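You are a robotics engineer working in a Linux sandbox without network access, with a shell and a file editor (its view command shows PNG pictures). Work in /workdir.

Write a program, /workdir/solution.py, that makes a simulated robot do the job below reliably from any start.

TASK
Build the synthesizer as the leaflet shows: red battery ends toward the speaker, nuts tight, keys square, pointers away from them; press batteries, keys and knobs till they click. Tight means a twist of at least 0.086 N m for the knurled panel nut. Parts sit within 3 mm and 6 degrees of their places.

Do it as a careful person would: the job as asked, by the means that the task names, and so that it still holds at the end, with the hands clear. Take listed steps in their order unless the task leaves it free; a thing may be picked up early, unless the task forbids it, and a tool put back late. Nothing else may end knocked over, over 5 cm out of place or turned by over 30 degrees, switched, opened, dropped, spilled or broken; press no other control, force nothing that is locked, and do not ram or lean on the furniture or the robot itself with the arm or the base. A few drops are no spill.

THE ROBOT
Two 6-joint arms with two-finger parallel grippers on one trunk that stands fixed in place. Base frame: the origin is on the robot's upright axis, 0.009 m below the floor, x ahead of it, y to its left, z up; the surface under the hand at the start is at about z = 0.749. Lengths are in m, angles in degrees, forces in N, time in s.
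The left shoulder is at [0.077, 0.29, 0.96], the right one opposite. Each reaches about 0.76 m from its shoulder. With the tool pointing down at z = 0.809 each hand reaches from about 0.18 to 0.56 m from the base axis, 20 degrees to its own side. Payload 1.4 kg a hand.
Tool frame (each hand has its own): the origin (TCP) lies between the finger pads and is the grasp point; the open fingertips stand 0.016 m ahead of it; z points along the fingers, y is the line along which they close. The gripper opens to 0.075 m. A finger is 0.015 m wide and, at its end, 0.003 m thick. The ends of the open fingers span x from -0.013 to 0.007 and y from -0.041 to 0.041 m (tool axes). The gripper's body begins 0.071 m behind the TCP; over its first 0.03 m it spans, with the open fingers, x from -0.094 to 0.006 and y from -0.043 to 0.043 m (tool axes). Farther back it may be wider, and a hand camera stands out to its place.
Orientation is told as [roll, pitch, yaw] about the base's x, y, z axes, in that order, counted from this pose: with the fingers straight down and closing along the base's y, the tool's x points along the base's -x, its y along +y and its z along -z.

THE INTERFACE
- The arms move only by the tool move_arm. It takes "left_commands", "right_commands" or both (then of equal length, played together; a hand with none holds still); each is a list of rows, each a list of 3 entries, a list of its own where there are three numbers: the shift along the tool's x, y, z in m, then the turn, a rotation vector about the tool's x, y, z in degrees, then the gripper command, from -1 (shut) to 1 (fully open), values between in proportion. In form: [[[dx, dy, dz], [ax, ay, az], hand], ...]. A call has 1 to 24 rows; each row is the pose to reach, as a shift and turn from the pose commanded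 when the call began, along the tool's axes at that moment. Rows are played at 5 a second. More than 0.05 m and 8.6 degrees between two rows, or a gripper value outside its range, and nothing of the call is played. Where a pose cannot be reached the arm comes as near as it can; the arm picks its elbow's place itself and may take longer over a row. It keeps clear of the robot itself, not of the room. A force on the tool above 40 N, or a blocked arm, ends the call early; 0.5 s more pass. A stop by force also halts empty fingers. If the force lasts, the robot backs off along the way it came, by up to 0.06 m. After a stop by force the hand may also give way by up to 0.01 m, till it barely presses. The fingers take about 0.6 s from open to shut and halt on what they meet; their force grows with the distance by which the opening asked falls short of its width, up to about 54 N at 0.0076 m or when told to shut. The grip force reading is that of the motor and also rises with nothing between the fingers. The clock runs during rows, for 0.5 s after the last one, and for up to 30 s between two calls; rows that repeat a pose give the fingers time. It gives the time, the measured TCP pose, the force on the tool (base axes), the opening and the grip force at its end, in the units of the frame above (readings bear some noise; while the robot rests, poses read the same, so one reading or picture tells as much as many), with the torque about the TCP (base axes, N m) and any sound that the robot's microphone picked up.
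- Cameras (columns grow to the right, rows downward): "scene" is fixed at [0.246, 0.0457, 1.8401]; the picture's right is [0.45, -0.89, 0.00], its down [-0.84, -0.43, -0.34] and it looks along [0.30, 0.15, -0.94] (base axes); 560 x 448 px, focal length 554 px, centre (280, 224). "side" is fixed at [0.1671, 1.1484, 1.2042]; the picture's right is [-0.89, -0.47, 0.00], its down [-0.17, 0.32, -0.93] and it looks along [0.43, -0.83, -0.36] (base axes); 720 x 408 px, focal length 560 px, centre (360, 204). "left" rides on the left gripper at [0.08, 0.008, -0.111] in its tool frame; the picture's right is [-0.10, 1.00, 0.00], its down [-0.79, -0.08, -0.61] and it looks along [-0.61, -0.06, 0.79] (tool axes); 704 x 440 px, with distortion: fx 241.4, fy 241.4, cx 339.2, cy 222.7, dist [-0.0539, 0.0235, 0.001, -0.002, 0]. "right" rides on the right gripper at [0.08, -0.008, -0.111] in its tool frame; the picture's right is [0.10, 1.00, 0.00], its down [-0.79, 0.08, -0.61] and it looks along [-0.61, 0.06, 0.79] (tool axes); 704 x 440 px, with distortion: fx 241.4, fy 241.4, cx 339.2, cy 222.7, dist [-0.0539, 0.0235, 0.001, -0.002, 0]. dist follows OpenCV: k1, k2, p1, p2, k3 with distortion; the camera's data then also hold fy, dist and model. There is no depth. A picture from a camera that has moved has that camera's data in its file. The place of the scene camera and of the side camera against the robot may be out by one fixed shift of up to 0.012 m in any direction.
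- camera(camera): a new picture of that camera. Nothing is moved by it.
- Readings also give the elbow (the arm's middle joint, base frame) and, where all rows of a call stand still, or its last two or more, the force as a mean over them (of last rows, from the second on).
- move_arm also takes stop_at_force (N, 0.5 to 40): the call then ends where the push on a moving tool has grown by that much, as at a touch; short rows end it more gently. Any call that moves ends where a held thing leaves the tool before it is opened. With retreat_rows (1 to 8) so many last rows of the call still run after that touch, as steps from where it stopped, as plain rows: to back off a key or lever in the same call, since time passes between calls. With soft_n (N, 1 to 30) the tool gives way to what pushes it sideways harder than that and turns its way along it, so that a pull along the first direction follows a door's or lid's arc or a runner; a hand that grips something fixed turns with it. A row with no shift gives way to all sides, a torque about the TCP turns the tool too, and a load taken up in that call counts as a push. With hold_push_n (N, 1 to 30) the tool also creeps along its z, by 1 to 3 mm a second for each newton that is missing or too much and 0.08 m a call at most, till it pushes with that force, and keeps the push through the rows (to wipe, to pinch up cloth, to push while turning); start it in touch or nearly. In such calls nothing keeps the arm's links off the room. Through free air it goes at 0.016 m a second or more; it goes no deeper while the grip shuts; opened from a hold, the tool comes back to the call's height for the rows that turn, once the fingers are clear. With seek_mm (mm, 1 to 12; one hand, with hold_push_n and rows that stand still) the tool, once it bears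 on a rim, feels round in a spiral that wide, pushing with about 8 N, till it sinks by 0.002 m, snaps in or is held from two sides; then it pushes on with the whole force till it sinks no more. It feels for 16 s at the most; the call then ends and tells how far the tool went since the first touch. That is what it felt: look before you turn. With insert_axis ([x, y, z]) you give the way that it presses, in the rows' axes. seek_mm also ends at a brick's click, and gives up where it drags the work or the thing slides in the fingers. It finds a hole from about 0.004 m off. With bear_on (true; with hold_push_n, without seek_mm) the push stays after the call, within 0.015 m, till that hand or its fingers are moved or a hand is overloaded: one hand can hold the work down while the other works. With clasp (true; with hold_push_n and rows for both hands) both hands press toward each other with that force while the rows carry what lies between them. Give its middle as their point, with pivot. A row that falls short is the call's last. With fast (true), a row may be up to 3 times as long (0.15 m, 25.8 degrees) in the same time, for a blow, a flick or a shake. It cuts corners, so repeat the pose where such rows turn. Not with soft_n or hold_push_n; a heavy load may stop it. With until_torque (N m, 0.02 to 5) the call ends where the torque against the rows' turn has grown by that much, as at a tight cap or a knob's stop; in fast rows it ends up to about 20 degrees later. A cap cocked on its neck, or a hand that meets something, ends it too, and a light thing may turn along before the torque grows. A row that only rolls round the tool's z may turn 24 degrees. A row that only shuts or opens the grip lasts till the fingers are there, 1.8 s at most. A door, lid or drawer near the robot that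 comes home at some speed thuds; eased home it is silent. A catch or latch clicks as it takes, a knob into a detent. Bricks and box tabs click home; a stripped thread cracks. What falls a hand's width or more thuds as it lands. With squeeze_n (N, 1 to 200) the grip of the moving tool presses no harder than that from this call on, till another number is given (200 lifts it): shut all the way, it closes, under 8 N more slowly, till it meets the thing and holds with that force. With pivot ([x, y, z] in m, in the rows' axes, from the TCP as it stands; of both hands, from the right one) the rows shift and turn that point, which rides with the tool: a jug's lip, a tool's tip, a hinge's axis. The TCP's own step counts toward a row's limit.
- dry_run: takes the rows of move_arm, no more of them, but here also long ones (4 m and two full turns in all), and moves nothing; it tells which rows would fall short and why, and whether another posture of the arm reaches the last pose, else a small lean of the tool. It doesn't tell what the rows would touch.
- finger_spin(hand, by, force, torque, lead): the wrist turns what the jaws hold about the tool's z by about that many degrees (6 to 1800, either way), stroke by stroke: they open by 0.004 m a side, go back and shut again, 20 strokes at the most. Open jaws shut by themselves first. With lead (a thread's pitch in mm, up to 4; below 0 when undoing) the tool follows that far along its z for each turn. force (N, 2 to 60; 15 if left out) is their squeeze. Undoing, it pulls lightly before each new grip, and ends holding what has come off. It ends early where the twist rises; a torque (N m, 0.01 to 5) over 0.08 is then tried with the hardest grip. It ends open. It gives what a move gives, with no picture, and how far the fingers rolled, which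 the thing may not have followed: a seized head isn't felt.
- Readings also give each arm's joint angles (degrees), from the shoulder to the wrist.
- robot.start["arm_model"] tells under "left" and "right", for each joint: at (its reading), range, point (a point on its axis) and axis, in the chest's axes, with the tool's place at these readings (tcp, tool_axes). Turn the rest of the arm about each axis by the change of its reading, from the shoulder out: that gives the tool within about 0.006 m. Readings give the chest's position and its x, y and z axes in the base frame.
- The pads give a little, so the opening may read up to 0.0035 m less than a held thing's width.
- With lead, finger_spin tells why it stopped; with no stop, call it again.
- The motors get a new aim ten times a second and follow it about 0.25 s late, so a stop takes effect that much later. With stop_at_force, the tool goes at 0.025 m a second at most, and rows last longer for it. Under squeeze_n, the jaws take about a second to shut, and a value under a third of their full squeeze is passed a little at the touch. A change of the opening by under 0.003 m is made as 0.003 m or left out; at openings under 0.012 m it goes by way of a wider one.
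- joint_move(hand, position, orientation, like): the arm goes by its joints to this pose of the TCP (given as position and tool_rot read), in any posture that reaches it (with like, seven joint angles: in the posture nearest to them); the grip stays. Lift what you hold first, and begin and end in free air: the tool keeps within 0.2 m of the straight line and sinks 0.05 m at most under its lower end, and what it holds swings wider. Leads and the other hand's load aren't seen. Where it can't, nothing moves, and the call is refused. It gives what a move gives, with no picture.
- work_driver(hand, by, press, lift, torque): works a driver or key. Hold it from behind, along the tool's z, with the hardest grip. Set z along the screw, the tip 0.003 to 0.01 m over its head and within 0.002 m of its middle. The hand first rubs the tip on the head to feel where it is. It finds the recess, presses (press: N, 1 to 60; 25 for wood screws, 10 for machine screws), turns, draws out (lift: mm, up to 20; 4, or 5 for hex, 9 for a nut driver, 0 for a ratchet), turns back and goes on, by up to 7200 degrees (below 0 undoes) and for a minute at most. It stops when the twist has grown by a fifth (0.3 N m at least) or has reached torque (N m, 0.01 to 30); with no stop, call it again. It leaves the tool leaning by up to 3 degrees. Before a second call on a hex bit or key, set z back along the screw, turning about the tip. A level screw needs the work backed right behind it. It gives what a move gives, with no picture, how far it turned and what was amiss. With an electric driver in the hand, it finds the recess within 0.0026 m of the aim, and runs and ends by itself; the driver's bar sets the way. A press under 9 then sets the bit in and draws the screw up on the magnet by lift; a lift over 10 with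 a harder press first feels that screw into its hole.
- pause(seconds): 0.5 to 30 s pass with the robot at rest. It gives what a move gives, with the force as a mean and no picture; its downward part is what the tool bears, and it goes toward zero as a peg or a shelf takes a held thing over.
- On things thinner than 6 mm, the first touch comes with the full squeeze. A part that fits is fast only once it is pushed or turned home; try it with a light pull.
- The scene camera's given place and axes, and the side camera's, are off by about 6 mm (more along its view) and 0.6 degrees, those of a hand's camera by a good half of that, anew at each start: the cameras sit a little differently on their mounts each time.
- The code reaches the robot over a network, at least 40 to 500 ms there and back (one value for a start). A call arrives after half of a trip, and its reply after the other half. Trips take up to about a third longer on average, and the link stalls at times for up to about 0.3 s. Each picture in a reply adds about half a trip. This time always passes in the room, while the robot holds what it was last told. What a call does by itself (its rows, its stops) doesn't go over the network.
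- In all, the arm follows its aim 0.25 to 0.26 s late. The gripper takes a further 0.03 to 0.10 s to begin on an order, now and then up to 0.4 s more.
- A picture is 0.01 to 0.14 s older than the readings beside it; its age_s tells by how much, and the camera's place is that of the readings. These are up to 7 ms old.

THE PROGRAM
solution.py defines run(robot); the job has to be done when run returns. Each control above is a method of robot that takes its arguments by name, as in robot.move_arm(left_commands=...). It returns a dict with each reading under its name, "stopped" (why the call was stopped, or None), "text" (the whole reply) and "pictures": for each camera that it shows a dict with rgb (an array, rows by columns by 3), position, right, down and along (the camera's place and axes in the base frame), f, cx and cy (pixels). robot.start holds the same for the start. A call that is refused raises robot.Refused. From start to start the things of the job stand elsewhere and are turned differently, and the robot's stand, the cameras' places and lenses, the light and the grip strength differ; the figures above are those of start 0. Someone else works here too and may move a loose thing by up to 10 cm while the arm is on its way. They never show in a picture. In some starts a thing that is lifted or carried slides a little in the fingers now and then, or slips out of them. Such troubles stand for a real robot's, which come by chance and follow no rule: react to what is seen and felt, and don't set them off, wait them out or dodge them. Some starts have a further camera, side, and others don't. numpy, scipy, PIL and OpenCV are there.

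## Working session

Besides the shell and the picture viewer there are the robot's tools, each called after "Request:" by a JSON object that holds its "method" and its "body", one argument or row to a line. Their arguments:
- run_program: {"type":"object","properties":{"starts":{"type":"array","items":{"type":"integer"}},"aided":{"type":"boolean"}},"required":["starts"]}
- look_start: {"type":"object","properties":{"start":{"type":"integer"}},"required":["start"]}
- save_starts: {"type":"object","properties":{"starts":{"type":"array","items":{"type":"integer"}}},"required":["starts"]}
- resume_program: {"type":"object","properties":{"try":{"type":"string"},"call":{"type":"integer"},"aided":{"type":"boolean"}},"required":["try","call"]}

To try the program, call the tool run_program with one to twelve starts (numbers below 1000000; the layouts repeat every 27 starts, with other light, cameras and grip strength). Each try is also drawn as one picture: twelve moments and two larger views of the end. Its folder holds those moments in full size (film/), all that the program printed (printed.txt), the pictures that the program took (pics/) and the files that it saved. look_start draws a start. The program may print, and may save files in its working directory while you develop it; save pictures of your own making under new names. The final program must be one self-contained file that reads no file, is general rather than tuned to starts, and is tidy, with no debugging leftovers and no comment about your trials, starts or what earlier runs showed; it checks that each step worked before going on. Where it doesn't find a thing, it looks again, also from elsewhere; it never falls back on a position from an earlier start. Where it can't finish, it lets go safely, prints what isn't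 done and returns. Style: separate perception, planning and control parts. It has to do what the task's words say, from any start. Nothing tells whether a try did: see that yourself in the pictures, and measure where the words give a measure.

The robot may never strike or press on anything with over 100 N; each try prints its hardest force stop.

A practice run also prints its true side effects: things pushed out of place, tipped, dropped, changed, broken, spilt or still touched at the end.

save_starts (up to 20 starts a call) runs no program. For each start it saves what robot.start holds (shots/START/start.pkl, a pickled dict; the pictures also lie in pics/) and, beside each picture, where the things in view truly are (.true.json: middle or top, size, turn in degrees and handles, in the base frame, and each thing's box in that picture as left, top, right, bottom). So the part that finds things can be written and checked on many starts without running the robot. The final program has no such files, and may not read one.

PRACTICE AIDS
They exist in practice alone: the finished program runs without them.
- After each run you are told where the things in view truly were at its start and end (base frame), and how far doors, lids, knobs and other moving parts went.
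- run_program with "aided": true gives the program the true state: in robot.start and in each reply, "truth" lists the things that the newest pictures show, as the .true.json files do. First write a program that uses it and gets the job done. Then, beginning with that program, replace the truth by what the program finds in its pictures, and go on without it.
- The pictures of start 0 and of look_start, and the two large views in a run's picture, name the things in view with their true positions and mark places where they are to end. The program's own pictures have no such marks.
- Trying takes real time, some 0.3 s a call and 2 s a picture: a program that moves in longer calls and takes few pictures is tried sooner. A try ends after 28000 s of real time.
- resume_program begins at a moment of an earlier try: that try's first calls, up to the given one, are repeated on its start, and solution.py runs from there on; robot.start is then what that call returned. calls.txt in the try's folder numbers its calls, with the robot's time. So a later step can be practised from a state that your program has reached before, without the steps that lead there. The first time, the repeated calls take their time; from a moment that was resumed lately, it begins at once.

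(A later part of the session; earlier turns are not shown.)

```bash
cd /workdir && cat parts/a_geometry.py parts/b_shapes.py
```

```text
"""Builds the synthesizer kit with two arms, guided by the hand cameras.

Parts of this file: geometry, shapes, perception, planning, control, the job.
Lengths are in mm and angles in degrees; poses are 4x4 matrices, and a twist
is a small change of pose (three mm, three radians).
"""
import contextlib
import functools
import itertools
from collections import namedtuple

import cv2
import numpy as np
from numpy.linalg import inv, norm
from scipy.linalg import block_diag
from scipy.spatial import ConvexHull
from scipy.spatial.transform import Rotation

# =============================================================================
# Geometry
# =============================================================================

X, Y, Z = range(3)
UP = np.array([0.0, 0.0, 1.0])
FINGERS_DOWN = np.diag([-1.0, 1.0, -1.0, 1.0])


def pose(rotation, position=(0, 0, 0)):
    result = np.eye(4)
    result[:3, :3], result[:3, 3] = rotation, position
    return result


def shift(x=0.0, y=0.0, z=0.0):
    """A translation; arrays give a stack of them."""
    offset = np.stack(np.broadcast_arrays(x, y, z), -1)
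    result = np.tile(np.eye(4), offset.shape[:-1] + (1, 1))
    result[..., :3, 3] = offset
    return result


def turn(axis, degrees):
    """A rotation about X, Y or Z; an array of angles gives a stack of them."""
    angle = np.radians(degrees)
    i, j = (axis + 1) % 3, (axis + 2) % 3
    result = np.tile(np.eye(4), np.shape(angle) + (1, 1))
    result[..., i, i] = result[..., j, j] = np.cos(angle)
    result[..., j, i], result[..., i, j] = np.sin(angle), -np.sin(angle)
    return result


def combine(*stacks):
    """All products of one pose from each stack."""
    result = np.eye(4)[None]
    for stack in stacks:
        result = (result[:, None] @ np.reshape(stack, (1, -1, 4, 4))).reshape(-1, 4, 4)
    return result


def carry(frame, points):
    """Points given in a frame (or in each of a stack), in that frame's parent."""
    return np.atleast_2d(points) @ np.swapaxes(frame[..., :3, :3], -1, -2) + frame[..., None, :3, 3]


def unit(vectors):
    return vectors / np.maximum(norm(vectors, axis=-1, keepdims=True), 1e-12)


def moved(frame, twist):
    return frame @ pose(Rotation.from_rotvec(twist[3:]).as_matrix(), twist[:3])


def twist_between(first, second):
    change = inv(first) @ second
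    return np.r_[change[:3, 3], Rotation.from_matrix(change[:3, :3]).as_rotvec()]


def adjoint(frame):
    """The matrix that takes a twist from a frame into its parent."""
    rotation, (x, y, z) = frame[:3, :3], frame[:3, 3]
    result = np.zeros((6, 6))
    result[:3, :3] = result[3:, 3:] = rotation
    result[:3, 3:] = np.array([[0, -z, y], [z, 0, -x], [-y, x, 0]]) @ rotation
    return result


def doubt(mm, degrees, frame=np.eye(4)):
    """Covariance of a frame's own twist, from deviations along its parent's axes."""
    axes = adjoint(pose(frame[:3, :3].T))
    return axes @ np.diag(np.r_[np.ones(3) * mm, np.radians(np.ones(3) * degrees)] ** 2) @ axes.T


def heading(vector):
    return np.degrees(np.arctan2(vector[..., Y], vector[..., X]))


def lean(frame):
    """Angle between a frame's z and its parent's."""
    return np.degrees(np.arccos(np.clip(frame[..., Z, Z], -1, 1)))


def wrapped(degrees, period=360):
    return (degrees + period / 2) % period - period / 2


def aligned(frame, own, wanted):
    """The frame turned in place, the shortest way, so that direction own becomes wanted."""
    rotation = Rotation.align_vectors([wanted], [own])[0].as_matrix()
    return pose(rotation @ frame[:3, :3], frame[:3, 3])


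def apart(first, second, reach):
    """How far apart two poses lie, seen from above, at that distance along their x."""
    ends = [[-reach, 0, 0], [reach, 0, 0]]
    return norm((carry(first, ends) - carry(second, ends))[..., :2], axis=-1).max(-1)


def flat_under(frame):
    """The level pose at height zero with the frame's place and heading."""
    return shift(*frame[:2, 3]) @ turn(Z, heading(frame[:3, X]))


SHOULDERS = {"left": np.array([60.0, 300.0, 960.0]), "right": np.array([60.0, -300.0, 960.0])}
JOINT_AXES = (Z, Y, Y, Y, X, Z)
LINKS = np.array([[0, 0, 0], [20, 0, 0], [0, 0, 264], [-60, 0, 245], [0, 0, 74], [0, 0, 0], [44, 0, 166.3]])
LINK_MASSES = np.array([0, 1.5, 1.0, 0.45, 0.4, 0.7])
LINK_CENTRES = np.array([[0, 0, 0], [0, 0, 130], [-50, 0, 120], [0, 0, 60], [0, 0, 20], [0, 0, 70]])


def joint_frames(side, joints):
    """The frames of the six joints and, last, of the tool."""
    frame, frames = shift(*SHOULDERS[side]), []
    for link, axis, angle in zip(shift(*LINKS.T), JOINT_AXES + (Z,), [*joints, 0]):
        frame = frame @ link @ turn(axis, angle)
        frames.append(frame)
    return np.array(frames)


def joint_twists(frames):
    """Columns: the twist in the base frame for one radian of each joint."""
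    axes = frames[range(6), :3, JOINT_AXES]
    return np.c_[np.cross(frames[:6, :3, 3], axes), axes].T


def gravity_torques(frames):
    """What the arm's own weight does to each joint, in N m."""
    weights = -9.81 * LINK_MASSES[:, None] * UP
    wrenches = np.c_[weights, np.cross(carry(frames[:6], LINK_CENTRES[:, None])[:, 0], weights)]
    return (joint_twists(frames).T * np.cumsum(wrenches[::-1], 0)[::-1]).sum(1) / 1000


def solve_joints(side, tool):
    """Joint angles for a tool pose or a stack of them; NaN where out of reach."""
    wrist = carry(tool, -LINKS[6])[..., 0, :] - SHOULDERS[side]
    swing = heading(wrist)
    local = turn(Z, -swing) @ tool
    pitch = np.arctan2(local[..., X, Z], local[..., Z, Z]) % (2 * np.pi)
    out = norm(wrist[..., :2], axis=-1) - LINKS[1, X] - LINKS[4, Z] * np.sin(pitch)
    up = wrist[..., Z] - LINKS[4, Z] * np.cos(pitch)
    upper, fore = norm(LINKS[2]), norm(LINKS[3])
    cosine = (out ** 2 + up ** 2 - upper ** 2 - fore ** 2) / (2 * upper * fore)
    bend = np.arccos(np.where(abs(cosine) <= 1, cosine, np.nan))
    shoulder = np.arctan2(out, up) - np.arctan2(fore * np.sin(bend), upper + fore * cosine)
    elbow = bend + np.arctan2(-LINKS[3, X], LINKS[3, Z])
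    sideways = -np.arcsin(np.clip(local[..., Y, Z], -1, 1))
    roll = np.arctan2(local[..., Y, X], local[..., Y, Y])
    return np.degrees(np.stack([np.radians(swing), shoulder, elbow, pitch - shoulder - elbow, sideways, roll], -1))
# =============================================================================
# Shapes: the kit, the trays and the gripper as sets of convex solids
# =============================================================================

COLOURS = {
    "wood": (120, 78, 60), "black": (45, 45, 48), "white": (235, 235, 230), "red": (200, 58, 50),
    "yellow": (215, 190, 45), "green": (65, 145, 76), "blue": (55, 90, 185), "teal": (72, 168, 133),
    "slate": (60, 60, 66), "pale": (190, 190, 185), "pine": (225, 200, 160), "felt": (119, 115, 112),
    "rubber": (20, 20, 20), None: (np.nan,) * 3}


class Solid:
    """The convex hull of points. Its silhouette shows in pictures, with creases also its sharp edges."""

    def __init__(self, points, colour=None, creases=False, weight=1.0):
        self.points = np.array(points, float)
        self.colour = colour
        hull = ConvexHull(self.points)
        planes = hull.equations
        self.planes = planes[np.unique(planes.round(3) + 0.0, axis=0, return_index=True)[1]]
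        pairs = np.c_[np.repeat(np.arange(len(planes)), 3), hull.neighbors.ravel()]
        corners = np.stack([np.roll(hull.simplices, k, 1) for k in (-1, -2)], -1).reshape(-1, 2)
        cosine = planes[pairs, :3].prod(1).sum(1)
        keep = (pairs[:, 0] < pairs[:, 1]) & (cosine < 0.9999) & (weight > 0)
        if np.ptp(self.points[:, Z]) < 0.4:
            keep &= (planes[pairs, Z] > 0.99).any(1)
            creases = True
        self.edges, self.sides = self.points[corners[keep]], planes[pairs[keep]]
        self.sharp = (cosine[keep] < 0.6) & creases
        self.weights = np.full(keep.sum(), weight)

    def hit(self, eye, rays):
        """How many ray lengths from the eye each ray enters; inf where it misses."""
        slope = rays @ self.planes[:, :3].T + 1e-12
        reach = -(self.planes[:, :3] @ eye + self.planes[:, 3]) / slope
        enter = np.where(slope < 0, reach, -np.inf).max(1)
        leave = np.where(slope > 0, reach, np.inf).min(1)
        return np.where((enter > 0) & (enter < leave), enter, np.inf)


def in_bounds(points, cloud, margin):
    return ((points > cloud.min(0) - margin) & (points < cloud.max(0) + margin)).all(1)


class Shape:
    def __init__(self, solids):
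        self.solids = solids
        self.points, self.edges, self.sides, self.sharp, self.weights = (
            np.concatenate([getattr(solid, field) for solid in solids])
            for field in ("points", "edges", "sides", "sharp", "weights"))
        self.centres = np.array([solid.points.mean(0) for solid in solids])
        self.radii = np.array([norm(s.points - c, axis=1).max() for s, c in zip(solids, self.centres)])
        self.radius = norm(self.points, axis=1).max()

    def cast(self, eye, rays, depth, colour):
        """Enters into depth and colour where this shape is the nearest that the rays meet."""
        towards = self.centres - eye
        near = (towards @ unit(rays).T) ** 2 > ((towards ** 2).sum(1) - self.radii ** 2)[:, None]
        for index in np.flatnonzero(near.any(1)):
            which = np.flatnonzero(near[index])
            reach = self.solids[index].hit(eye, rays[which])
            nearer = reach < depth[which]
            depth[which[nearer]] = reach[nearer]
            colour[which[nearer]] = COLOURS[self.solids[index].colour]

    def distance(self, points, most):
        """About how far each point lies outside the shape, up to most; below zero inside it."""
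        result = np.full(len(points), float(most))
        near = np.flatnonzero(in_bounds(points, self.points, most))
        nearby = points[near]
        for solid in self.solids if len(near) else []:
            which = near[in_bounds(nearby, solid.points, most)]
            result[which] = np.minimum(result[which], (points[which] @ solid.planes[:, :3].T + solid.planes[:, 3]).max(1))
        return result


def block(x, y, length, width, bottom, top, colour=None, bevel=0.0, **style):
    half = np.array([length, width, top - bottom]) / 2
    corners = np.array(list(itertools.product((-1, 1), repeat=3)))
    points = np.vstack([corners * (half - bevel * (1 - axis)) for axis in np.eye(3)])
    return Solid(points + [x, y, (top + bottom) / 2], colour, **style)


def lathe(x, y, profile, colour=None, facets=20, **style):
    """An upright round solid from (radius, height) pairs."""
    circle = turn(Z, np.arange(facets) * 360 / facets)[:, :3, X] * 1.008
    return Solid(np.vstack([circle * radius + [x, y, z] for radius, z in profile]), colour, **style)


def drum(x, y, radius, bottom, top, colour=None, **style):
    return lathe(x, y, [(radius, bottom), (radius, top)], colour, **style)


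STUDS = (-118, 118)
HOLDERS = (-70, -8)
SPEAKER_RING = 68
KEY_PLACES = [(x, -14) for x in (-80, -40, 0, 40, 80)]
KNOB_PLACES = {"red": (-60, 13), "yellow": (-20, 13), "green": (20, 13), "blue": (60, 13)}
TRAY_HEIGHT = 8

# Where the parts belong in the plinth's frame, in the leaflet's order.
SEATS = [*shift(HOLDERS, 0, 28.7), shift(SPEAKER_RING, 0, 28.2), shift(z=42.3), shift(z=51.7), *shift(STUDS, 0, 61.2),
         *(shift(x, y, 63.2) for x, y in [*KNOB_PLACES.values(), *KEY_PLACES])]
SYMMETRIES = {"battery": turn(X, range(-30, 31, 10)), "speaker": turn(Z, range(0, 360, 15)),
              "nut": turn(Z, range(0, 360, 15)), "key": turn(Z, range(0, 360, 90))}
# Heights over a seat: at which a part touches nothing yet, and below which it has entered.
CLEAR_OF_SEAT = {"battery": 16, "speaker": 12, "board": 28, "panel": 20, "nut": 16, "knob": 17, "key": 15}
SUNK_IN = {"battery": 6.3, "speaker": 3, "board": 5, "panel": 5.5, "nut": 6.5, "knob": 5.5, "key": 3.5}
LONG_KINDS = ("tray", "plinth", "board", "panel")
CLICKING = ("battery", "knob", "key")
ON_STEMS = ("nut", "knob", "key")
NUT_PITCH, NUT_TRAVEL, NUT_TWIST, STROKE = 0.7, 5, 0.15, 94


def plinth_shape():
    solids = [block(0, 0, 260, 79.5, 0.5, 18, "wood", bevel=2, weight=0.5),
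              drum(SPEAKER_RING, 0, 14.9, 18, 22.3, "black"), drum(SPEAKER_RING, 0, 12.4, 22.3, 22.35, weight=0.3)]
    for x in STUDS:
        solids += [drum(x, 0, 5.4, 18, 41.5, facets=6), lathe(x, 0, [(2.35, 41.5), (2.35, 64.3), (1.3, 65.3)])]
    for x in HOLDERS:
        solids += [block(x, -25, 55.6, 14.5, 18, 18.1, "white"), block(x - 19.2, -25, 9.4, 2.4, 18, 18.2, "black"),
                   block(x + 19.2, -25, 9.4, 2.4, 18, 18.2, "red"), block(x + 19.2, -25, 2.4, 9.4, 18, 18.2, "red"),
                   block(x, 0, 55.6, 16.8, 18, 20.4, "black")]
        solids += [block(x + along, y, 5.8, 2.7, 18, 29.3, "black") for along in (-17, 17) for y in (-9.1, 9.1)]
        solids += [block(x + along, 0, 2.5, 9.3, 18, 32.3) for along in (-27.6, 27.6)]
    return Shape(solids)


def board_shape():
    solids = [block(0, 0, 252, 58, 0, 1.8, "green", weight=0.6)]
    for x in STUDS:
        solids += [drum(x, 0, 5.9, 1.8, 9.3, creases=True), drum(x, 0, 2.8, 9.3, 9.35)]
    for x, y in KEY_PLACES:
        solids += [block(x, y, 13.6, 13.6, 1.8, 9, "black"), lathe(x, y, [(3, 9), (3, 21.9), (1.5, 23.4)], "pale")]
    for x, y in KNOB_PLACES.values():
        solids += [block(x, y, 12.5, 12.5, 1.8, 8.8, "blue"), lathe(x, y, [(2.9, 8.8), (2.9, 22.7), (1.5, 24.1)])]
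    return Shape(solids)


def panel_shape():
    solids = [block(0, 0, 251.9, 57.9, 0, 3, "slate", weight=0.6)]
    solids += [drum(x, 0, 2.75, 3, 3.05) for x in STUDS] + [drum(x, y, 4.2, 3, 3.05) for x, y in KEY_PLACES]
    for colour, (x, y) in KNOB_PLACES.items():
        solids += [drum(x, y, 12.7, 3, 3.03, colour), drum(x, y, 9.7, 3, 3.06, "slate"), drum(x, y, 4.2, 3, 3.1)]
    return Shape(solids)


def battery_shape():
    """It lies along x, the red end ahead."""
    standing = [drum(0, 0, 7.1, -25, 12.3, "teal"), lathe(0, 0, [(7.1, 12.3), (7.1, 22.8), (6, 23.8)], "red")]
    return Shape([Solid(carry(turn(Y, 90), solid.points), solid.colour) for solid in standing])


def speaker_shape():
    return Shape([drum(0, 0, 11, -10, 1), drum(0, 0, 20, 1, 10), drum(0, 0, 17.5, 10, 10.05, "black")])


def nut_shape():
    """The knurled head, the collar under it and both ends of the bore."""
    return Shape([drum(0, 0, 8.25, -2.4, 6.3, creases=True), drum(0, 0, 5, -6.5, -2.4), drum(0, 0, 2.5, -6.55, -6.1),
                  drum(0, 0, 5, 6.3, 6.32, "pale", weight=0), drum(0, 0, 2.5, 6.3, 6.35, "black", weight=2.5)])


def key_shape():
    corners = [drum(x, y, 1.85, -4.4, 6.6, facets=12).points for x in (-7.1, 7.1) for y in (-7.1, 7.1)]
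    return Shape([Solid(np.vstack(corners), "white", creases=True), drum(0, 0, 5, -6.5, -4.4, "white", weight=0)])


def knob_shape(colour):
    """The body, and on it the pointer along y."""
    return Shape([lathe(0, 0, [(8.7, -8), (8.15, 7.9)], colour, creases=True),
                  block(0, 4, 2.65, 8.2, 8, 8.15, "black" if colour == "yellow" else "white", weight=2)])


def tray_shape(side):
    """Its felt floor and the wooden rests for the parts."""
    floor, pine = TRAY_HEIGHT, {"colour": "pine", "weight": 0.5}
    solids = [block(0, 0, 273, 260.5, 0, floor, creases=True, weight=0.3),
              block(0, 0, 264, 251, floor, floor + 0.05, "felt", weight=0.3)]
    if side == "right":
        return Shape(solids + [block(93.6, y, 48, 6.7, floor, 18, **pine) for y in (-100.7, 100.7)])
    solids += [block(49, y, 41, 7.2, floor, 18, **pine) for y in (-75.5, 75.5)]
    solids += [drum(-60.2, -90.5, 16.8, floor, 11.7, **pine), drum(-60.2, -90.5, 11.7, 11.7, 11.75, weight=0.5)]
    for y in (78.7, -7.1):
        solids += [block(-85.1, y, 11, 44, floor, 10.8, **pine)]
        solids += [block(-85.1 + a, y + b, 3, 6, floor, 18.3, **pine) for a in (-9, 9) for b in (-17, 17)]
    return Shape(solids)


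# A finger from tip to root: z, front x, back x, inner y and outer y from the pad's plane.
FINGER = np.array([[14, 5.6, -5, 0, 2.7], [-12, 5.3, -27.8, 0.5, 7.5],
                   [-51.4, 5.9, -65, 3.9, 23.1], [-66, 5.7, -65, 2.8, 23.6]])
FINGERTIP = 14.5


@functools.cache
def finger_shape(opening):
    def section(index, sign):
        z, front, back, inner, outer = FINGER[index]
        return [(x, sign * (opening / 2 + y), z)
                for x, y in ((front, inner), (back, inner), (front, outer), (back, 0.7 * outer))]
    solids = [Solid(section(k, sign) + section(k + 1, sign), "rubber", weight=k < 2)
              for sign in (-1, 1) for k in range(3)]
    return Shape(solids + [block(-44, 0, 100, 100, -95, -64, "rubber", weight=0),
                           drum(-44, 0, 35, -260, -95, "rubber", facets=8, weight=0)])


def hand_points(openings):
    """Points all over the gripper and its camera for each opening, and the room that each point should keep."""
    heights = np.array([FINGERTIP, 12, 9, 5, 0, -6, -13, -21, -30, -40, -50])
    front, back, inner, outer = (np.interp(-heights, -FINGER[:, 0], column) for column in FINGER.T[1:])
    edges = ((front, inner), (back, inner), (front, outer), (back, 0.7 * outer), ((front + back) / 2, 0.9 * outer))
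    finger = np.vstack([np.c_[x, y, heights] for x, y in edges]) + np.multiply.outer(openings, [[0, 0.5, 0]])
    rest = np.array([*itertools.product((-94, -80), np.linspace(-43, 43, 8), [-71]), (55, 0, -118),
                     *itertools.product((-62, -40, -17, 6), (-43, 43), [-71]),
                     *itertools.product((74, 88, 102), (-20, -7, 7, 20), [-108])])
    points = np.concatenate([finger, finger * [1, -1, 1], np.broadcast_to(rest, finger.shape[:-2] + rest.shape)], -2)
    return points, 0.055 * (FINGERTIP - points[..., Z])
```

```bash
cd /workdir && cat parts/f_plan.py parts/d_scene.py
```

```text
# =============================================================================
# Planning: which hand takes a part how, and whether it is set down on the way
# =============================================================================

JOINT_LOW, JOINT_HIGH = np.array([-100, -60, 27, -86, -86, -115]), np.array([100, 112, 160, 86, 86, 115])
# Corners of camera and gripper, and the wrist, as balls in the tool's frame: x, y, z, radius.
OUTERMOST = np.array([[102, 20, -136, 0], [102, -20, -136, 0], [-94, 43, -71, 0], [-94, -43, -71, 0], [-44, 0, -166, 28]])
CHEST_FRONT = 172
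INWARD_SWING = 67
TABLE_BEFORE_TRAYS = 150
JAW_PLAY = 12
HOVER = 35

# grips: tool poses in the part's frame; eased: the same, no flatter than the table allows;
# clumsy: the further cost of fitting the part with that grip.
Grasps = namedtuple("Grasps", "grips eased width opening cost clumsy")
Move = namedtuple("Move", "cost side grasp goal final")


def pinches(places, width, cost=0.0, steepest=50, overlap=4.5, play=JAW_PLAY, clumsy=0.0):
    """Grasps that close along the y of each place, from all tilts about that line."""
    tilts = np.arange(-steepest, steepest + 1, 5 if steepest <= 60 else 10)
    grips, eased = (combine(places, turn(Y, angles), FINGERS_DOWN, shift(z=overlap - FINGERTIP))
                    for angles in (tilts, tilts if steepest <= 60 else tilts.clip(-38, 38)))
    cost = np.add.outer(np.broadcast_to(cost, len(places)), (abs(tilts) - 45).clip(0) / 10 + 2 * (abs(tilts) > 65)).ravel()
    width, opening, clumsy = (np.repeat(np.broadcast_to(value, len(places)), len(tilts))
                              for value in (width, min(width + play, 75), clumsy))
    return Grasps(grips, eased, width, opening, cost, clumsy)


@functools.cache
def grasps_for(kind):
    round_about, square, both_ways = (turn(Z, np.arange(0, 360, step)) for step in (15, 90, 180))
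    if kind == "plinth":
        families = [pinches(combine(shift(HOLDERS[1] + 17, 0, 26.5), both_ways), 21, steepest=30)]
    elif kind == "battery":
        rolls = np.arange(-30, 31, 10)
        families = [pinches(combine(turn(X, rolls), shift(z=1), both_ways), 14, np.repeat(abs(rolls) / 15, 2)),
                    pinches(combine(shift(z=1), turn(Z, [90, 270])), 50, 3, clumsy=np.inf)]
    elif kind == "board":
        switches = combine(shift([-40, 0, 40], -14, 8.5), square)
        stems = combine(shift(*np.transpose(KEY_PLACES + list(KNOB_PLACES.values())), 17), round_about)
        families = [pinches(switches, 13.4, abs(switches[:, X, 3]) / 30, 55, clumsy=abs(switches[:, X, 3]) / 13),
                    pinches(stems, 6, 3 + abs(stems[:, X, 3]) / 15, 55, play=16, clumsy=3)]
    elif kind == "panel":
        rolled = [shift(y=29 * np.sign(roll)) @ turn(X, roll) @ shift(y=-29 * np.sign(roll)) for roll in range(-8, 9, 4)]
        places = combine(shift(np.arange(-100, 101, 20), 0, 3), rolled, both_ways)
        flat = pinches(combine(shift(np.arange(-60, 61, 10), 0, 0.5), both_ways), 58, steepest=25, overlap=0)
        slant, off_centre = abs(flat.grips[:, Z, X]), abs(flat.grips[:, X, 3])
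        off_floor = shift(z=5.6 * slant) @ flat.grips
        families = [pinches(places, 58, (places[:, X, 3] / 55) ** 2 + lean(places) / 4, 50, overlap=6),
                    flat._replace(grips=off_floor, eased=off_floor, cost=(2 + (off_centre / 40) ** 2) * (1 + 3 * slant))]
    elif kind == "speaker":
        families = [pinches(combine(shift(z=4.5), round_about), 40, steepest=150, overlap=2.5)]
    else:
        families = [pinches(square if kind == "key" else round_about, 17.5, steepest=150, overlap=2.5)]
    return Grasps(*(np.concatenate(field) for field in zip(*families)))


def pick_out(grasps, which):
    return Grasps(*(field[which] for field in grasps))


class Planner:
    RELAY_COST = 1.8

    def __init__(self, scene):
        self.scene = scene
        self.obstructed = []

    def strain(self, side, tools):
        """How near tool poses bring an arm to its limits; inf where it can't go."""
        joints = self.scene.arms[side].reading_for(tools)
        room = np.nan_to_num(np.minimum(joints - JOINT_LOW, JOINT_HIGH - joints), nan=-1)
        room[..., 0] = np.minimum(room[..., 0], 3 * (INWARD_SWING + joints[..., 0] * np.sign(SHOULDERS[side][Y])))
        hindmost = (carry(inv(self.scene.arms[side].askew) @ tools, OUTERMOST[:, :3])[..., X] - OUTERMOST[:, 3]).min(-1)
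        cost = np.exp(-room.clip(0) / 10).sum(-1) + ((75 - joints[..., 2]).clip(0) / 30) ** 2
        return np.where((room.min(-1) > 0) & (hindmost > CHEST_FRONT), cost, np.inf)

    def crowding(self, tools, openings, without):
        """How near the open hand comes to things at these poses; inf where more than a fingertip would meet them."""
        points, room = hand_points(openings)
        gap = self.scene.gaps(carry(tools, points).reshape(-1, 3), 14, without).reshape(room.shape) - room
        cost = 0.05 * np.exp(-gap.clip(0) / 2).sum(1) + 10 * (0.3 - gap.min(1)).clip(0)
        return np.where(((gap < 0) & (room > 2)).any(1), np.inf, cost)

    def effort(self, side, places, grips, openings, without, steep):
        """The cost of holding a part with each grip (columns) at each place (rows)."""
        tools = combine(places, grips)
        cost = self.strain(side, tools) + (np.degrees(np.arccos(-tools[:, Z, Z].clip(-1, 1))) / steep) ** 2
        cost[tools[:, Z, Z] > -0.5] = np.inf
        able = np.isfinite(cost)
        cost[able] += self.crowding(tools[able], np.resize(openings, len(tools))[able], without)
        return cost.reshape(-1, len(grips))

    def free_room(self, without):
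        """A function that tells how far points lie from the nearest thing, tray rim or edge of the table."""
        cell, corner = 4, SEARCHED[0]

        def cells(points):
            return np.rint((points[..., :2] - corner) / cell).astype(np.int32)

        free = np.zeros(cells(SEARCHED[1])[::-1], np.uint8)
        rims = [carry(tray.pose @ shift(-ahead), tray.shape.solids[0].points)
                for ahead in (0, TABLE_BEFORE_TRAYS) for tray in self.scene.trays if tray.parent]
        cv2.fillConvexPoly(free, cv2.convexHull(cells(np.vstack(rims))), 1)
        for body in self.scene.known(without):
            for solid in body.shape.solids:
                is_floor = body.kind == "tray" and solid.colour != "pine"
                cv2.drawContours(free, [cv2.convexHull(cells(carry(body.pose, solid.points)))], 0, 0, 1 if is_floor else -1)
        for points in self.obstructed:
            cv2.fillConvexPoly(free, cv2.convexHull(cells(points)), 0)
        room = cell * cv2.distanceTransform(np.pad(free[1:-1, 1:-1], 1), cv2.DIST_L2, 3).T
        return lambda points: room[tuple(np.moveaxis(cells(points).clip(0, np.subtract(room.shape, 1)), -1, 0))]

    def spots(self, part, yaw, room):
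        """Upright poses all over the table for a part with this yaw, and the room that each has around it."""
        x, y = np.mgrid[220:560:12, -420:620:12].reshape(2, -1)
        low, high = part.shape.points.min(0), part.shape.points.max(0)
        places = shift(x, y, self.scene.floor(np.c_[x, y], part) - low[Z]) @ turn(Z, yaw)
        footprint = itertools.product(*(np.linspace(a, b, 2 + int((b - a) / 25)) for a, b in zip(low[:2], high)), [0])
        return places, room(carry(places, list(footprint))).min(1)

    def stations(self, part):
        """Free poses to set a part down at, before either arm and between the two."""
        room, result = self.free_room(part), []
        for yaw in range(0, 360, 30):
            places, margin = self.spots(part, yaw, room)
            for wish in ((300, 0), (400, 300), (400, -300)):
                cost = norm(places[:, :2, 3] - wish, axis=1) + 4 * (45 - margin).clip(0) + 1000 * (margin < 16)
                result += [places[cost.argmin()]] * int(cost.min() < 1000)
        return np.array(result)

    def work_places(self):
        """Poses for the plinth, best first, at which both hands reach its parts and can stand over its studs."""
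        plinth = self.scene.plinth
        room, options = self.free_room(plinth), []
        for yaw in range(-135, -44, 15):
            places, margin = self.spots(plinth, yaw, room)
            marks = carry(places, [[STUDS[0], 0, 0], [STUDS[1], 0, 0], [0, 0, 0]])[..., :2]
            left, right = (norm(marks - shoulder[:2], axis=2) for shoulder in SHOULDERS.values())
            cost = (10 * (np.minimum(left, right) - 420).clip(0).sum(1) + 3 * (left[:, 2] - 400).clip(0) + right[:, 2]
                    + 10 * (290 - marks[..., X]).clip(0).sum(1) + 6 * (45 - margin).clip(0) + 1000 * (margin < 16))
            options.append((cost.min() + 2 * abs(yaw + 90), places[cost.argmin()]))
        options.sort(key=lambda option: option[0])
        return np.array([place for cost, place in options if cost < options[0][0] + 40])

    def next_move(self, part, goals, shunned=()):
        """The cheapest way to bring a part to one of its goals, or else to a station from which that is easier."""
        grasps = grasps_for(part.kind)
        take, seat, moves = {}, {}, []
        steep = 22 if part.shape.radius > 20 else 14
        camera_heights = (grasps.grips @ self.scene.mounts["left"])[:, Z, 3]
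        clumsy = grasps.clumsy + ((110 - camera_heights).clip(0) / 20) ** 2
        for side in SHOULDERS:
            take[side] = self.effort(side, part.pose, grasps.grips, grasps.opening, None, 45)[0] + grasps.cost
            for tool in shunned:
                take[side] += 4 * np.exp(-3 * ((part.pose @ grasps.grips - tool)[:, :3, :3] ** 2).sum((1, 2)))
            seat[side] = self.effort(side, shift(z=2) @ goals, grasps.grips, grasps.opening - 4, part, steep) + clumsy
            moves.append(self.cheapest(side, grasps, goals, take[side] + seat[side] + 5 * (lean(part.pose) > 15), True))
        if min(move.cost for move in moves) > self.RELAY_COST + 1:
            stations, board = self.stations(part), self.scene.board
            if part is self.scene.panel:
                on_the_stems = board.pose @ shift([-12, 12], 0, board.shape.points[:, Z].max())
                stations = np.vstack([stations, on_the_stems])
            onward = np.full(len(stations), 30.0)
            for side in SHOULDERS:
                finish = seat[side].min(0) + grasps.cost
                best = np.argsort(finish)[:40]
                retake = self.effort(side, stations, grasps.grips[best], grasps.opening[best], part, 45)
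                onward = np.minimum(onward, (retake + finish[best]).min(1))
            for side in SHOULDERS:
                best = np.argsort(take[side])[:40]
                lay = self.effort(side, stations, grasps.eased[best], grasps.opening[best], part, 60)
                total = take[side][best] + lay + onward[:, None] + self.RELAY_COST
                moves.append(self.cheapest(side, pick_out(grasps, best), stations, total, False))
        return min(moves, key=lambda move: move.cost)

    def set_aside(self, part, taken):
        """Where a held part goes after a setback: back where it was taken, or a flat one to the handiest free place."""
        if part.kind in RESTS:
            stations = self.stations(part)
            cost = self.effort(taken.side, stations, taken.grasp.grips[None], taken.grasp.opening, part, 60)
            if np.isfinite(cost).any():
                return taken._replace(goal=stations[cost.argmin()])
        return taken

    def drag(self, part, distance):
        """How a corner of the shut fingertips, set into a hole, draws the panel nearer and turns it toward the arm."""
        grasps, moves = grasps_for(part.kind), []
        for side, shoulder in SHOULDERS.items():
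            end, edge = unit(carry(inv(part.pose), shoulder)[0, :2])
            step = shift(distance * end, distance * edge) @ turn(Z, 8.5 * np.tanh(6 * end * edge))
            swung = part.pose @ np.array([np.eye(4), step, step @ step])
            x, y = np.transpose([hole for hole in [*KEY_PLACES, *KNOB_PLACES.values()] if hole[X] * np.sign(end) > 50])
            places = combine(shift(x, y, 3), turn(Z, range(0, 360, 15)))
            touches = pinches(places, 0, 4 * (places[:, Y, 3] * edge > 0), overlap=0, play=0)
            touches = touches._replace(grips=touches.grips @ shift(5.3 * np.sign(touches.grips[:, Z, X].round(3))))
            cost = self.effort(side, swung[:2], touches.grips, 0, part, 60).sum(0) + touches.cost
            take = self.effort(side, swung[1:], grasps.grips, grasps.opening, part, 45) + grasps.cost
            moves.append(self.cheapest(side, touches, swung[1:], cost[None] + take.min(1).clip(0, 15).mean(), False))
        return min(moves, key=lambda move: move.cost)

    def fingertips_on(self, part):
        """How shut fingertips best stand on the top of a part."""
        top = shift(*part.pose[:2, 3], carry(part.pose, part.shape.solids[0].points)[:, Z].max())[None]
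        touches = pinches(turn(Z, range(0, 360, 15)), 0, steepest=20, overlap=-1.5, play=0)
        moves = []
        for side, shoulder in SHOULDERS.items():
            askew = abs(wrapped(heading(-touches.grips[:, :3, X]) - heading(top[0, :3, 3] - shoulder)))
            cost = self.effort(side, top, touches.grips, 0, part, 10) + askew / 60 + norm(top[0, :3, 3] - shoulder) / 200
            moves.append(self.cheapest(side, touches, top, cost, True))
        return min(moves, key=lambda move: move.cost)

    def beside(self, side, tool, height):
        """A tool pose near this one at which a long load, that much higher, doesn't hide the plinth from the camera."""
        across = self.scene.plinth.pose[:3, Y]
        offsets = np.outer([55, 40, -55, -40, 25, -25, 0], across) * (-1 if across @ tool[:3, X] > 0.3 else 1)
        tools = shift(*offsets.T) @ tool
        return tools[np.argmin(self.strain(side, shift(z=height) @ tools).clip(0, 9) + np.arange(len(tools)) / 2)]

    def vantage(self, side, target, swing, slant):
        """A tool pose from which the camera sees a point well, about that far aside and off the vertical; and its cost."""
        height = max(self.scene.table.pose[Z, 3] + 100, target[Z] + 65)
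        above = shift(*target[:2], height) @ turn(Z, heading(target - SHOULDERS[side]))
        x, y = np.mgrid[-240:61:20, -100:101:20].reshape(2, -1)
        tools = combine(above, shift(x, y), turn(Z, range(-80, 81, 20)), turn(Y, range(-32, 9, 8)), FINGERS_DOWN)
        tools = np.vstack([tools, combine(above, shift(x, y), turn(Y, [-30, -15]), turn(Z, [-45, 45]), FINGERS_DOWN)])
        cameras = tools @ self.scene.mounts[side]
        seen = carry(inv(cameras), target)[:, 0]
        wanted = (above @ turn(Z, swing) @ turn(Y, -slant))[:3, Z]
        cost = (self.strain(side, tools) + norm(seen, axis=1) / 100 + 3 * norm(unit(cameras[:, :3, 3] - target) - wanted, axis=1)
                + 2 * norm(unit(seen)[:, :2] - [0, -0.35], axis=1) + 20 * (abs(unit(seen)[:, Y] + 0.36) - 0.16).clip(0))
        return cost.min(), tools[cost.argmin()]

    @staticmethod
    def cheapest(side, grasps, places, cost, final):
        place, grasp = np.unravel_index(cost.argmin(), cost.shape)
        return Move(cost[place, grasp], side, pick_out(grasps, grasp), places[place], final)
def read_tool(reply, side):
    """The tool's pose as the motors read it."""
    rotation = Rotation.from_euler("xyz", reply[side + "_tool_rot"], degrees=True).as_matrix()
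    return pose(rotation, np.multiply(reply[side + "_position"], 1000)) @ FINGERS_DOWN


Shot = namedtuple("Shot", "side picture joints opening")
View = namedtuple("View", "picture camera")
FAINTLY_SEEN, CLEARLY_SEEN = 0.28, 0.42


class Scene:
    """All that is known about the arms, their cameras and the things on the table."""
    TABLE_HEIGHT = 743

    def __init__(self, start):
        self.belief = belief = Belief()
        self.arms = {side: ArmModel(belief, side) for side in SHOULDERS}
        self.mounts, self.cameras, self.fingers = {}, {}, {}
        self.table = Body(belief, "table").put(None, shift(z=self.TABLE_HEIGHT), doubt((0, 0, 10), 0))
        self.trays = [Body(belief, side + " tray", tray_shape(side)) for side in SHOULDERS]
        self.plinth = Body(belief, "plinth", plinth_shape())
        self.batteries = [Body(belief, "battery", battery_shape()) for _ in HOLDERS]
        self.speaker = Body(belief, "speaker", speaker_shape())
        self.board = Body(belief, "circuit board", board_shape())
        self.panel = Body(belief, "front panel", panel_shape())
        self.nuts = [Body(belief, "nut", nut_shape()) for _ in STUDS]
        self.knobs = [Body(belief, colour + " knob", knob_shape(colour)) for colour in KNOB_PLACES]
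        self.keys = [Body(belief, "key", key_shape()) for _ in KEY_PLACES]
        self.parts = [self.plinth, *self.batteries, self.speaker, self.board, self.panel,
                      *self.nuts, *self.knobs, *self.keys]
        self.readings = start
        self.catch_up()
        for side, arm in self.arms.items():
            self.mounts[side] = inv(read_tool(start, side)) @ Picture(start["pictures"][side]).reported
            self.cameras[side] = Body(belief, "camera").put(arm, self.mounts[side], doubt((2, 2, 4), 0.25))
            self.fingers[side] = Body(belief, "fingers").put(arm, np.eye(4), doubt(0.3, 0.1))

    def catch_up(self):
        """Sets the arms' models to the latest readings."""
        for side, arm in self.arms.items():
            arm.read(solve_joints(side, read_tool(self.readings, side)), 1000 * self.readings[side + "_opening"])

    def shot(self, side, data):
        picture = Picture(data)
        joints = solve_joints(side, picture.reported @ inv(self.mounts[side]))
        return Shot(side, picture, joints, self.arms[side].opening)

    def recall(self, shot):
        """Sets the arm's model to the moment of a shot; gives the picture with the camera's pose."""
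        self.arms[shot.side].read(shot.joints, shot.opening)
        return View(shot.picture, self.cameras[shot.side].pose)

    def mask_gripper(self, shot):
        shot.picture.covered[:] = 0
        shot.picture.cover(finger_shape(round(shot.opening)), inv(self.cameras[shot.side].local))

    def known(self, without=None):
        """The things whose place is known, save one and what it carries."""
        return [body for body in self.trays + self.parts if body.parent and without not in (body, body.parent)]

    def layers(self):
        """The plinth and the long parts on it, topmost first."""
        return [body for body in (self.panel, self.board) if body.parent is self.plinth] + [self.plinth]

    def floor(self, points, without=None):
        """The height of the table, or of the long things on it, at each point."""
        points = np.c_[points[:, :2], np.full(len(points), self.table.pose[Z, 3])]
        above = points.mean(0) + 1e5 * UP
        placed = [(body.shape, shift(*-above) @ body.pose) for body in self.known(without) if body.kind in LONG_KINDS]
        depth, _ = trace(placed, points - above)
        return points[:, Z] + 1e5 * (1 - np.minimum(depth, 1))

    def gaps(self, points, most, without=None):
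        """How far each point lies from the nearest known thing, up to most."""
        result = np.minimum(points[:, Z] - self.table.pose[Z, 3], most)
        for body in self.known(without):
            near = np.flatnonzero(in_bounds(points, carry(body.pose, body.shape.points), most))
            result[near] = np.minimum(result[near], body.shape.distance(carry(inv(body.pose), points[near]), most))
        return result

    def occupied(self, points, radius):
        """Whether a known small part lies that near to each point, or just under it."""
        middles = [body.pose[:3, 3] for body in self.known() if body.kind not in LONG_KINDS]
        offsets = np.reshape(middles, (-1, 3)) - points[..., None, :]
        return ((norm(offsets[..., :2], axis=-1) < radius) & (abs(offsets[..., Z]) < 22)).any(-1)

    def placed(self, camera, without):
        """The shapes around, with their views in a camera."""
        return [(body.shape, inv(camera) @ body.pose) for body in self.known() if body is not without]

    def measure(self, shot, body):
        """Fits a body to a shot; a fit far from what was expected scores less."""
        camera = self.cameras[shot.side]
        expected, _, spread = self.belief.expect(camera, body)
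        fit = locate(shot.picture, body.shape, self.placed(camera.pose, body), expected, spread)
        return fit._replace(score=fit.score and fit.score / (1 + (self.belief.surprise(camera, body, fit) / 7) ** 4))

    def track(self, shot, body, least=CLEARLY_SEEN, share=0.0, leeway=None):
        """Corrects all estimates by a body's edges in a shot; gives the fit, or None if it isn't seen there.

        The leeway is how far the body may have moved; that is granted only where it fits clearly better.
        """
        fit = self.measure(shot, body)
        if leeway is not None:
            movable = self.plinth if body in self.layers() else body
            movable.loosen(leeway)
            elsewhere = self.measure(shot, body)
            if elsewhere.score > max(fit.score + 0.1, CLEARLY_SEEN) and elsewhere.share > max(0.7 * fit.share, share, 0.15):
                fit = elsewhere
            else:
                movable.loosen(-leeway)
        if fit.score < least or fit.share < share:
            return None
        self.belief.fuse(self.cameras[shot.side], body, fit)
        return fit

    def track_fingers(self, shot):
        """Finds how the camera sits on its hand from the fingers' outline."""
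        self.fingers[shot.side].shape = finger_shape(shot.opening)
        return self.track(shot, self.fingers[shot.side], 0.6)
```

```bash
cd /workdir && cat dev/job.py dev/log.py build.py; cat tools/lg.sh tools/lf.sh; ls runs
```

```text
_job_run=_final_run
def _ypr(T): return Rotation.from_matrix(T[:3,:3]).as_euler('ZYX',True).round(1)
def _true(b):
    c=[t for t in _TR[0] or [] if b.name in t['name']]
    if not c or not b.parent: return ''
    t=min(c,key=lambda t:norm(tpose(t)[:3,3]-b.pose[:3,3])); return f"[true d {(b.pose[:3,3]-tpose(t)[:3,3]).round(1)} yaw {wrapped(heading(b.pose[:,0])-t['yaw']):.1f} tilt {t['tilt']}]"
_TR=[None]; _SPY=[None]; _A=[None]
def _body(b): return f"{b.name} in {getattr(b.parent,'name',getattr(b.parent,'side',None))} {b.local[:3,3].round(1)} {_ypr(b.local)}"
def _fmt(a):
    if isinstance(a,Body): return a.name
    if isinstance(a,Move): return f"Move({a.cost:.1f} {a.side} w{a.grasp.width:.0f} t{180-lean(a.grasp.grips):.0f} x{a.grasp.grips[0,3]:.0f} {'final' if a.final else 'relay'} to {a.goal[:3,3].round()} {heading(a.goal[:,0]):.0f})"
    if isinstance(a,(bool,np.bool_,int,str)): return str(a)
    if isinstance(a,float): return f'{a:.1f}'
    if isinstance(a,np.ndarray) and a.ndim==1: return str(a.round(1))
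    return ''
def _wrap(cls,name,pre=False,post=None):
    f=getattr(cls,name)
    def g(self,*a,**k):
        if pre: log(f'> {name}',*map(_fmt,a),f"#{_SPY[0].n} t{_SPY[0].last['time']:.0f}")
        try: r=f(self,*a,**k)
        except (Setback,Lost) as e:
            if not hasattr(e,'seen'): e.seen=1; log('!!',name,type(e).__name__,e,f'#{_SPY[0].n}')
            raise
        if post: log(f'   {name}',_fmt(r),post(self,*a))
        return r
    setattr(cls,name,g)
def _after_survey(self): return ''.join(f'\n      {_body(b)} {_true(b)}' for b in self.scene.trays+self.scene.parts)
for _n in ('bring_plinth','install'): _wrap(Assembly,_n,True)
_wrap(Assembly,'plan')
def sits(kind,miss,proud,_f=sits):
    r=_f(kind,miss,proud); import sys; p=sys._getframe(1).f_locals['part']; log(f'   sits {r} {rel(np.eye(4),miss).round(1)} {_true(p)}'); return r
_wrap(Assembly,'amiss',True)
for _n in ('pick','lay','drag','fit','push_home','tighten','recover'): _wrap(Hands,_n,True,(lambda *a:'') if _n in('fit','push_home') else None)
_wrap(Hands,'see_load',post=lambda s,arm,shot:rel(np.eye(4),arm.load.local@s.taken_from.grasp.grips).round(1))
_wrap(Lookout,'survey',True,_after_survey)
_wrap(Lookout,'inspect',True,lambda s,p,*a:_body(p)+_true(p))
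_wrap(Finder,'long_thing',post=lambda s,b,*a:_body(b))
def _rub(self,tool,a,b,_f=Arm.rub):
    _f(self,tool,a,b); log('   rub',(self.model.pose-tool)[:3,3].round(1))
Arm.rub=_rub
_wrap(Arm,'grip',post=lambda *a:'')
_wrap(Arm,'press',post=lambda s,f:f'snapped {s.snapped}')
_wrap(Arm,'wrench',post=lambda s,*a:f"lag {(s.aim-s.model.reading)[5]:.1f} T {s.scene.readings[s.side+'_ft_torque']}")
def _ease(self,tool,mm=8,_f=Arm.ease):
    r=_f(self,tool,mm)
    import sys; L=sys._getframe(1).f_locals
    if mm<8 or norm(r)>2: log('   ease',mm,r.round(1),f"o{L['offset']}" if 'offset' in L else '')
    return r
Arm.ease=_ease
_CAP=4300
def _track(self,shot,body,*a,_f=Scene.track,**k):
    r=_f(self,shot,body,*a,**k); import sys
    if body.kind!='fingers' and sys._getframe(1).f_code.co_name not in('views','follow','long_thing'):
        f=r or self.measure(shot,body); log(f"     see #{_SPY[0].n} {body.kind} {'' if r else 'NO '}{f.score:.2f}/{f.share:.2f}")
    return r
Scene.track=_track
def _sight(self,part,views,count,near,rise,_f=Finder.sightings):
    r=_f(self,part,views,count,near,rise); log('     sight',part.name,round(rise),*[f'{s.score:.2f}@{s.place[0,3]:.0f},{s.place[1,3]:.0f},t{lean(s.place):.0f}' for s in sorted(r,key=lambda s:-s.score)[:count+1]]); return r
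Finder.sightings=_sight
def _init(self,robot,_f=Assembly.__init__): _A[0]=self; _f(self,robot)
Assembly.__init__=_init
_SF=[]
def _shot(s,side,d,_f=Scene.shot):
    if not _SF: _SF.append(open('states.pkl','wb'))
    names={id(b):i for i,b in enumerate(s.belief.members)}
    pickle.dump((_SPY[0].n,[s.belief.covariance]+[(names.get(id(b.parent)),b.local) if hasattr(b,'local') else (b.errors,b.reading,b.opening) for b in s.belief.members]),_SF[0]); _SF[0].flush()
    return _f(s,side,d)
Scene.shot=_shot
def _install(self,part,seat,*a,_f=Assembly.install):
    try: _f(self,part,seat,*a)
    except Lost:
        if part.kind not in('nut','knob','key'): raise
        log('!! SKIPPED',part.name); print('SKIPPED',part.name); self.to_do.remove(part); part.parent=part.parent or self.scene.table
Assembly.install=_install; Assembly.ATTEMPTS=8
def main(robot):
    _SPY[0]=robot; cam=robot.camera
    def camera(**k):
        if robot.last['time']>_CAP: raise KeyError('TIME')
        r=cam(**k); _TR[0]=r.get('truth'); return r
    robot.camera=camera
    _job_run(robot); log('LEFT',len(_A[0].to_do))
# ---- dev harness
import pickle, time, os, traceback
np.set_printoptions(precision=2,suppress=True,linewidth=170); cv2.setNumThreads(1)
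_F=None
def log(*a):
    global _F
    if _F is None: _F=open('log.txt','w')
    print(*a,file=_F,flush=True)
class Spy:
    def __init__(s,robot):
        s.robot=robot; s.start=robot.start; s.Refused=robot.Refused; s.n=0; s.last=robot.start; s.f=open('replies.pkl','wb'); pickle.dump(robot.start,s.f)
    def __getattr__(s,name):
        def call(**kw):
            s.n+=1
            try: r=getattr(s.robot,name)(**kw)
            except s.Refused as e: log('  #',s.n,name,'REFUSED',e); pickle.dump((name,kw,str(e)),s.f); raise
            keep=dict(r); keep['pictures']={c:{**p,'rgb':cv2.imencode('.png',p['rgb'],[cv2.IMWRITE_PNG_COMPRESSION,1])[1]} for c,p in r['pictures'].items()}
            pickle.dump((name,kw,keep),s.f); s.f.flush()
            if name!='camera':
                s.last=r; t=[l for l in r['text'].split('\n') if l and not l.startswith(('left_','right_','chest','time','stop')) and 'joints allow' not in l]
                if t or r['stopped']: log('  #',s.n,name,r['time'],(r['stopped'] or '').split('): ')[-1][:60],t)
            return r
        return call
class Hybrid:
    def __init__(s,robot):
        st=os.getcwd().split('start')[-1].split('_')[0]
        run,n=[l.split() for l in open('/workdir/resume.txt') if l.split()[0].split('start')[-1].split('_')[0]==st][-1]
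        f=open(f'/workdir/runs/{run}/replies.pkl','rb'); s.start=pickle.load(f); s.R=[pickle.load(f) for _ in range(int(n))]; s.robot=robot; s.Refused=robot.Refused; s.last=s.start
    def __getattr__(s,name):
        def call(**kw):
            while name=='camera' and s.R and s.R[0][0]!='camera': s.R.pop(0)
            if not s.R: return getattr(s.robot,name)(**kw)
            if name!='camera' and s.R[0][0]=='camera': return s.last
            r=s.R.pop(0)[2]
            if not s.R: log('=== LIVE')
            if isinstance(r,str): raise s.Refused(r)
            if name!='camera': s.last=r
            return {**r,'pictures':{c:{**p,'rgb':cv2.imdecode(p['rgb'],1)} for c,p in r['pictures'].items()}}
        return call
def rel(a,b):
    t=twist_between(a,b); return np.r_[t[:3],np.degrees(t[3:])]
def tpose(t):
    T=shift(*np.multiply(t['centre'],1000))@turn(Z,t['yaw']); k=t['name'].split()[-1]
    return T@{'plinth':shift(z=-33),'board':shift(z=-12),'panel':shift(z=-1.5)}.get(k,np.eye(4))
def polar(h,az,r,z,tilt=0,yaw=0): return shift(*SHOULDERS[h][:2],z)@turn(Z,az)@shift(r)@turn(Z,yaw)@turn(Y,-tilt)@FINGERS_DOWN
_final_run=globals().get("run")
def run(robot):
    t0=time.process_time(); spy=Spy(Hybrid(robot) if robot.start['time']>0 else robot)
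    try: main(spy)
    except Exception: log(traceback.format_exc()); print('CRASH')
    import resource; log('mem',resource.getrusage(resource.RUSAGE_SELF).ru_maxrss//1024,'cpu',round(time.process_time()-t0),'calls',spy.n,'time',spy.last['time'])
import sys,glob
src='\n\n'.join(open(f).read() for f in sorted(glob.glob('/workdir/parts/[a-y]_*.py')))
for f in sys.argv[1:]: src+='\n\n'+open(f'/workdir/dev/{f}.py').read()
compile(src,'solution.py','exec'); open('/workdir/solution.py','w').write(src); print(src.count('\n'),'lines')
import symtable,builtins
top=symtable.symtable(src,'s','exec'); names={s.get_name() for s in top.get_symbols() if s.is_assigned() or s.is_imported()}|set(dir(builtins))
def walk(t):
    for s in t.get_symbols():
        if s.is_global() and s.get_name() not in names: print('UNDEFINED',s.get_name(),'in',t.get_name())
    for c in t.get_children(): walk(c)
walk(top)
#!/bin/bash
# lg.sh RUN FROMPATTERN NLINES WIDTH : compact log
sed -n "/$2/,\$p" /workdir/runs/$1/log.txt | grep -av '^      [a-z]' | grep -av 'NO 0.../0.0[0-4]' | sed 's/^ *//; s/  */ /g; s/\[ /[/g; s/ \]/]/g; s/^see //; s/true d /T/; s/ tilt / t/; s/ yaw / y/; s/^ease /e/; s/^inspect [a-z ]* in /in /' | awk '/^sits False/{ if (p ~ /^in table/ && $0 ~ /[0-9][0-9][0-9]\./) next} {p=$0} /^(>|!!|cpu|Trace|LEFT)/{printf "\n"} {printf "%s; ", $0}' | grep -av '^> recover' | head -${3:-60} | cut -c1-${4:-520}
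#!/bin/bash
# lf.sh RUN FROM NLINES WIDTH : like lg.sh without sightings and settles
/workdir/tools/lg.sh $1 "$2" 2000 9000 | sed -E 's/#[0-9]+ (panel|board|plinth|nut|knob|key|battery|speaker) 0\...\/[01]\...; //g; s/#[0-9]+ (board|plinth) NO [^;]*; //g; s/e8 [^;]*; //g; s/(see_load [^;]*; )+(see_load [^;]*; )/\2/g; s/see_load/L/g; s/(grip 1[456]\.. ; ){3,}/grips; /g; s/ move_arm [0-9.]*//g; s/the torque grew[^;]*;[^;]*;/TORQUE;/g; s/(sits True [^;]*; )sits (True|False)[^;]*;/\1\2;/g; s/ to \[[0-9. -]*\] -90\)/)/; s/ #([0-9]+) t[0-9]+;/ #\1;/; s/\["(left|right) hand out of reach[^]]*\]/OOR/g' | grep -av '^> install' | head -${3:-60} | cut -c1-${4:-400}
018_start0
018_start1
018_start12
018_start2
018_start20
018_start22
018_start6
018_start9
019_start27
019_start28
019_start30
019_start33
019_start36
019_start38
019_start47
019_start49
```

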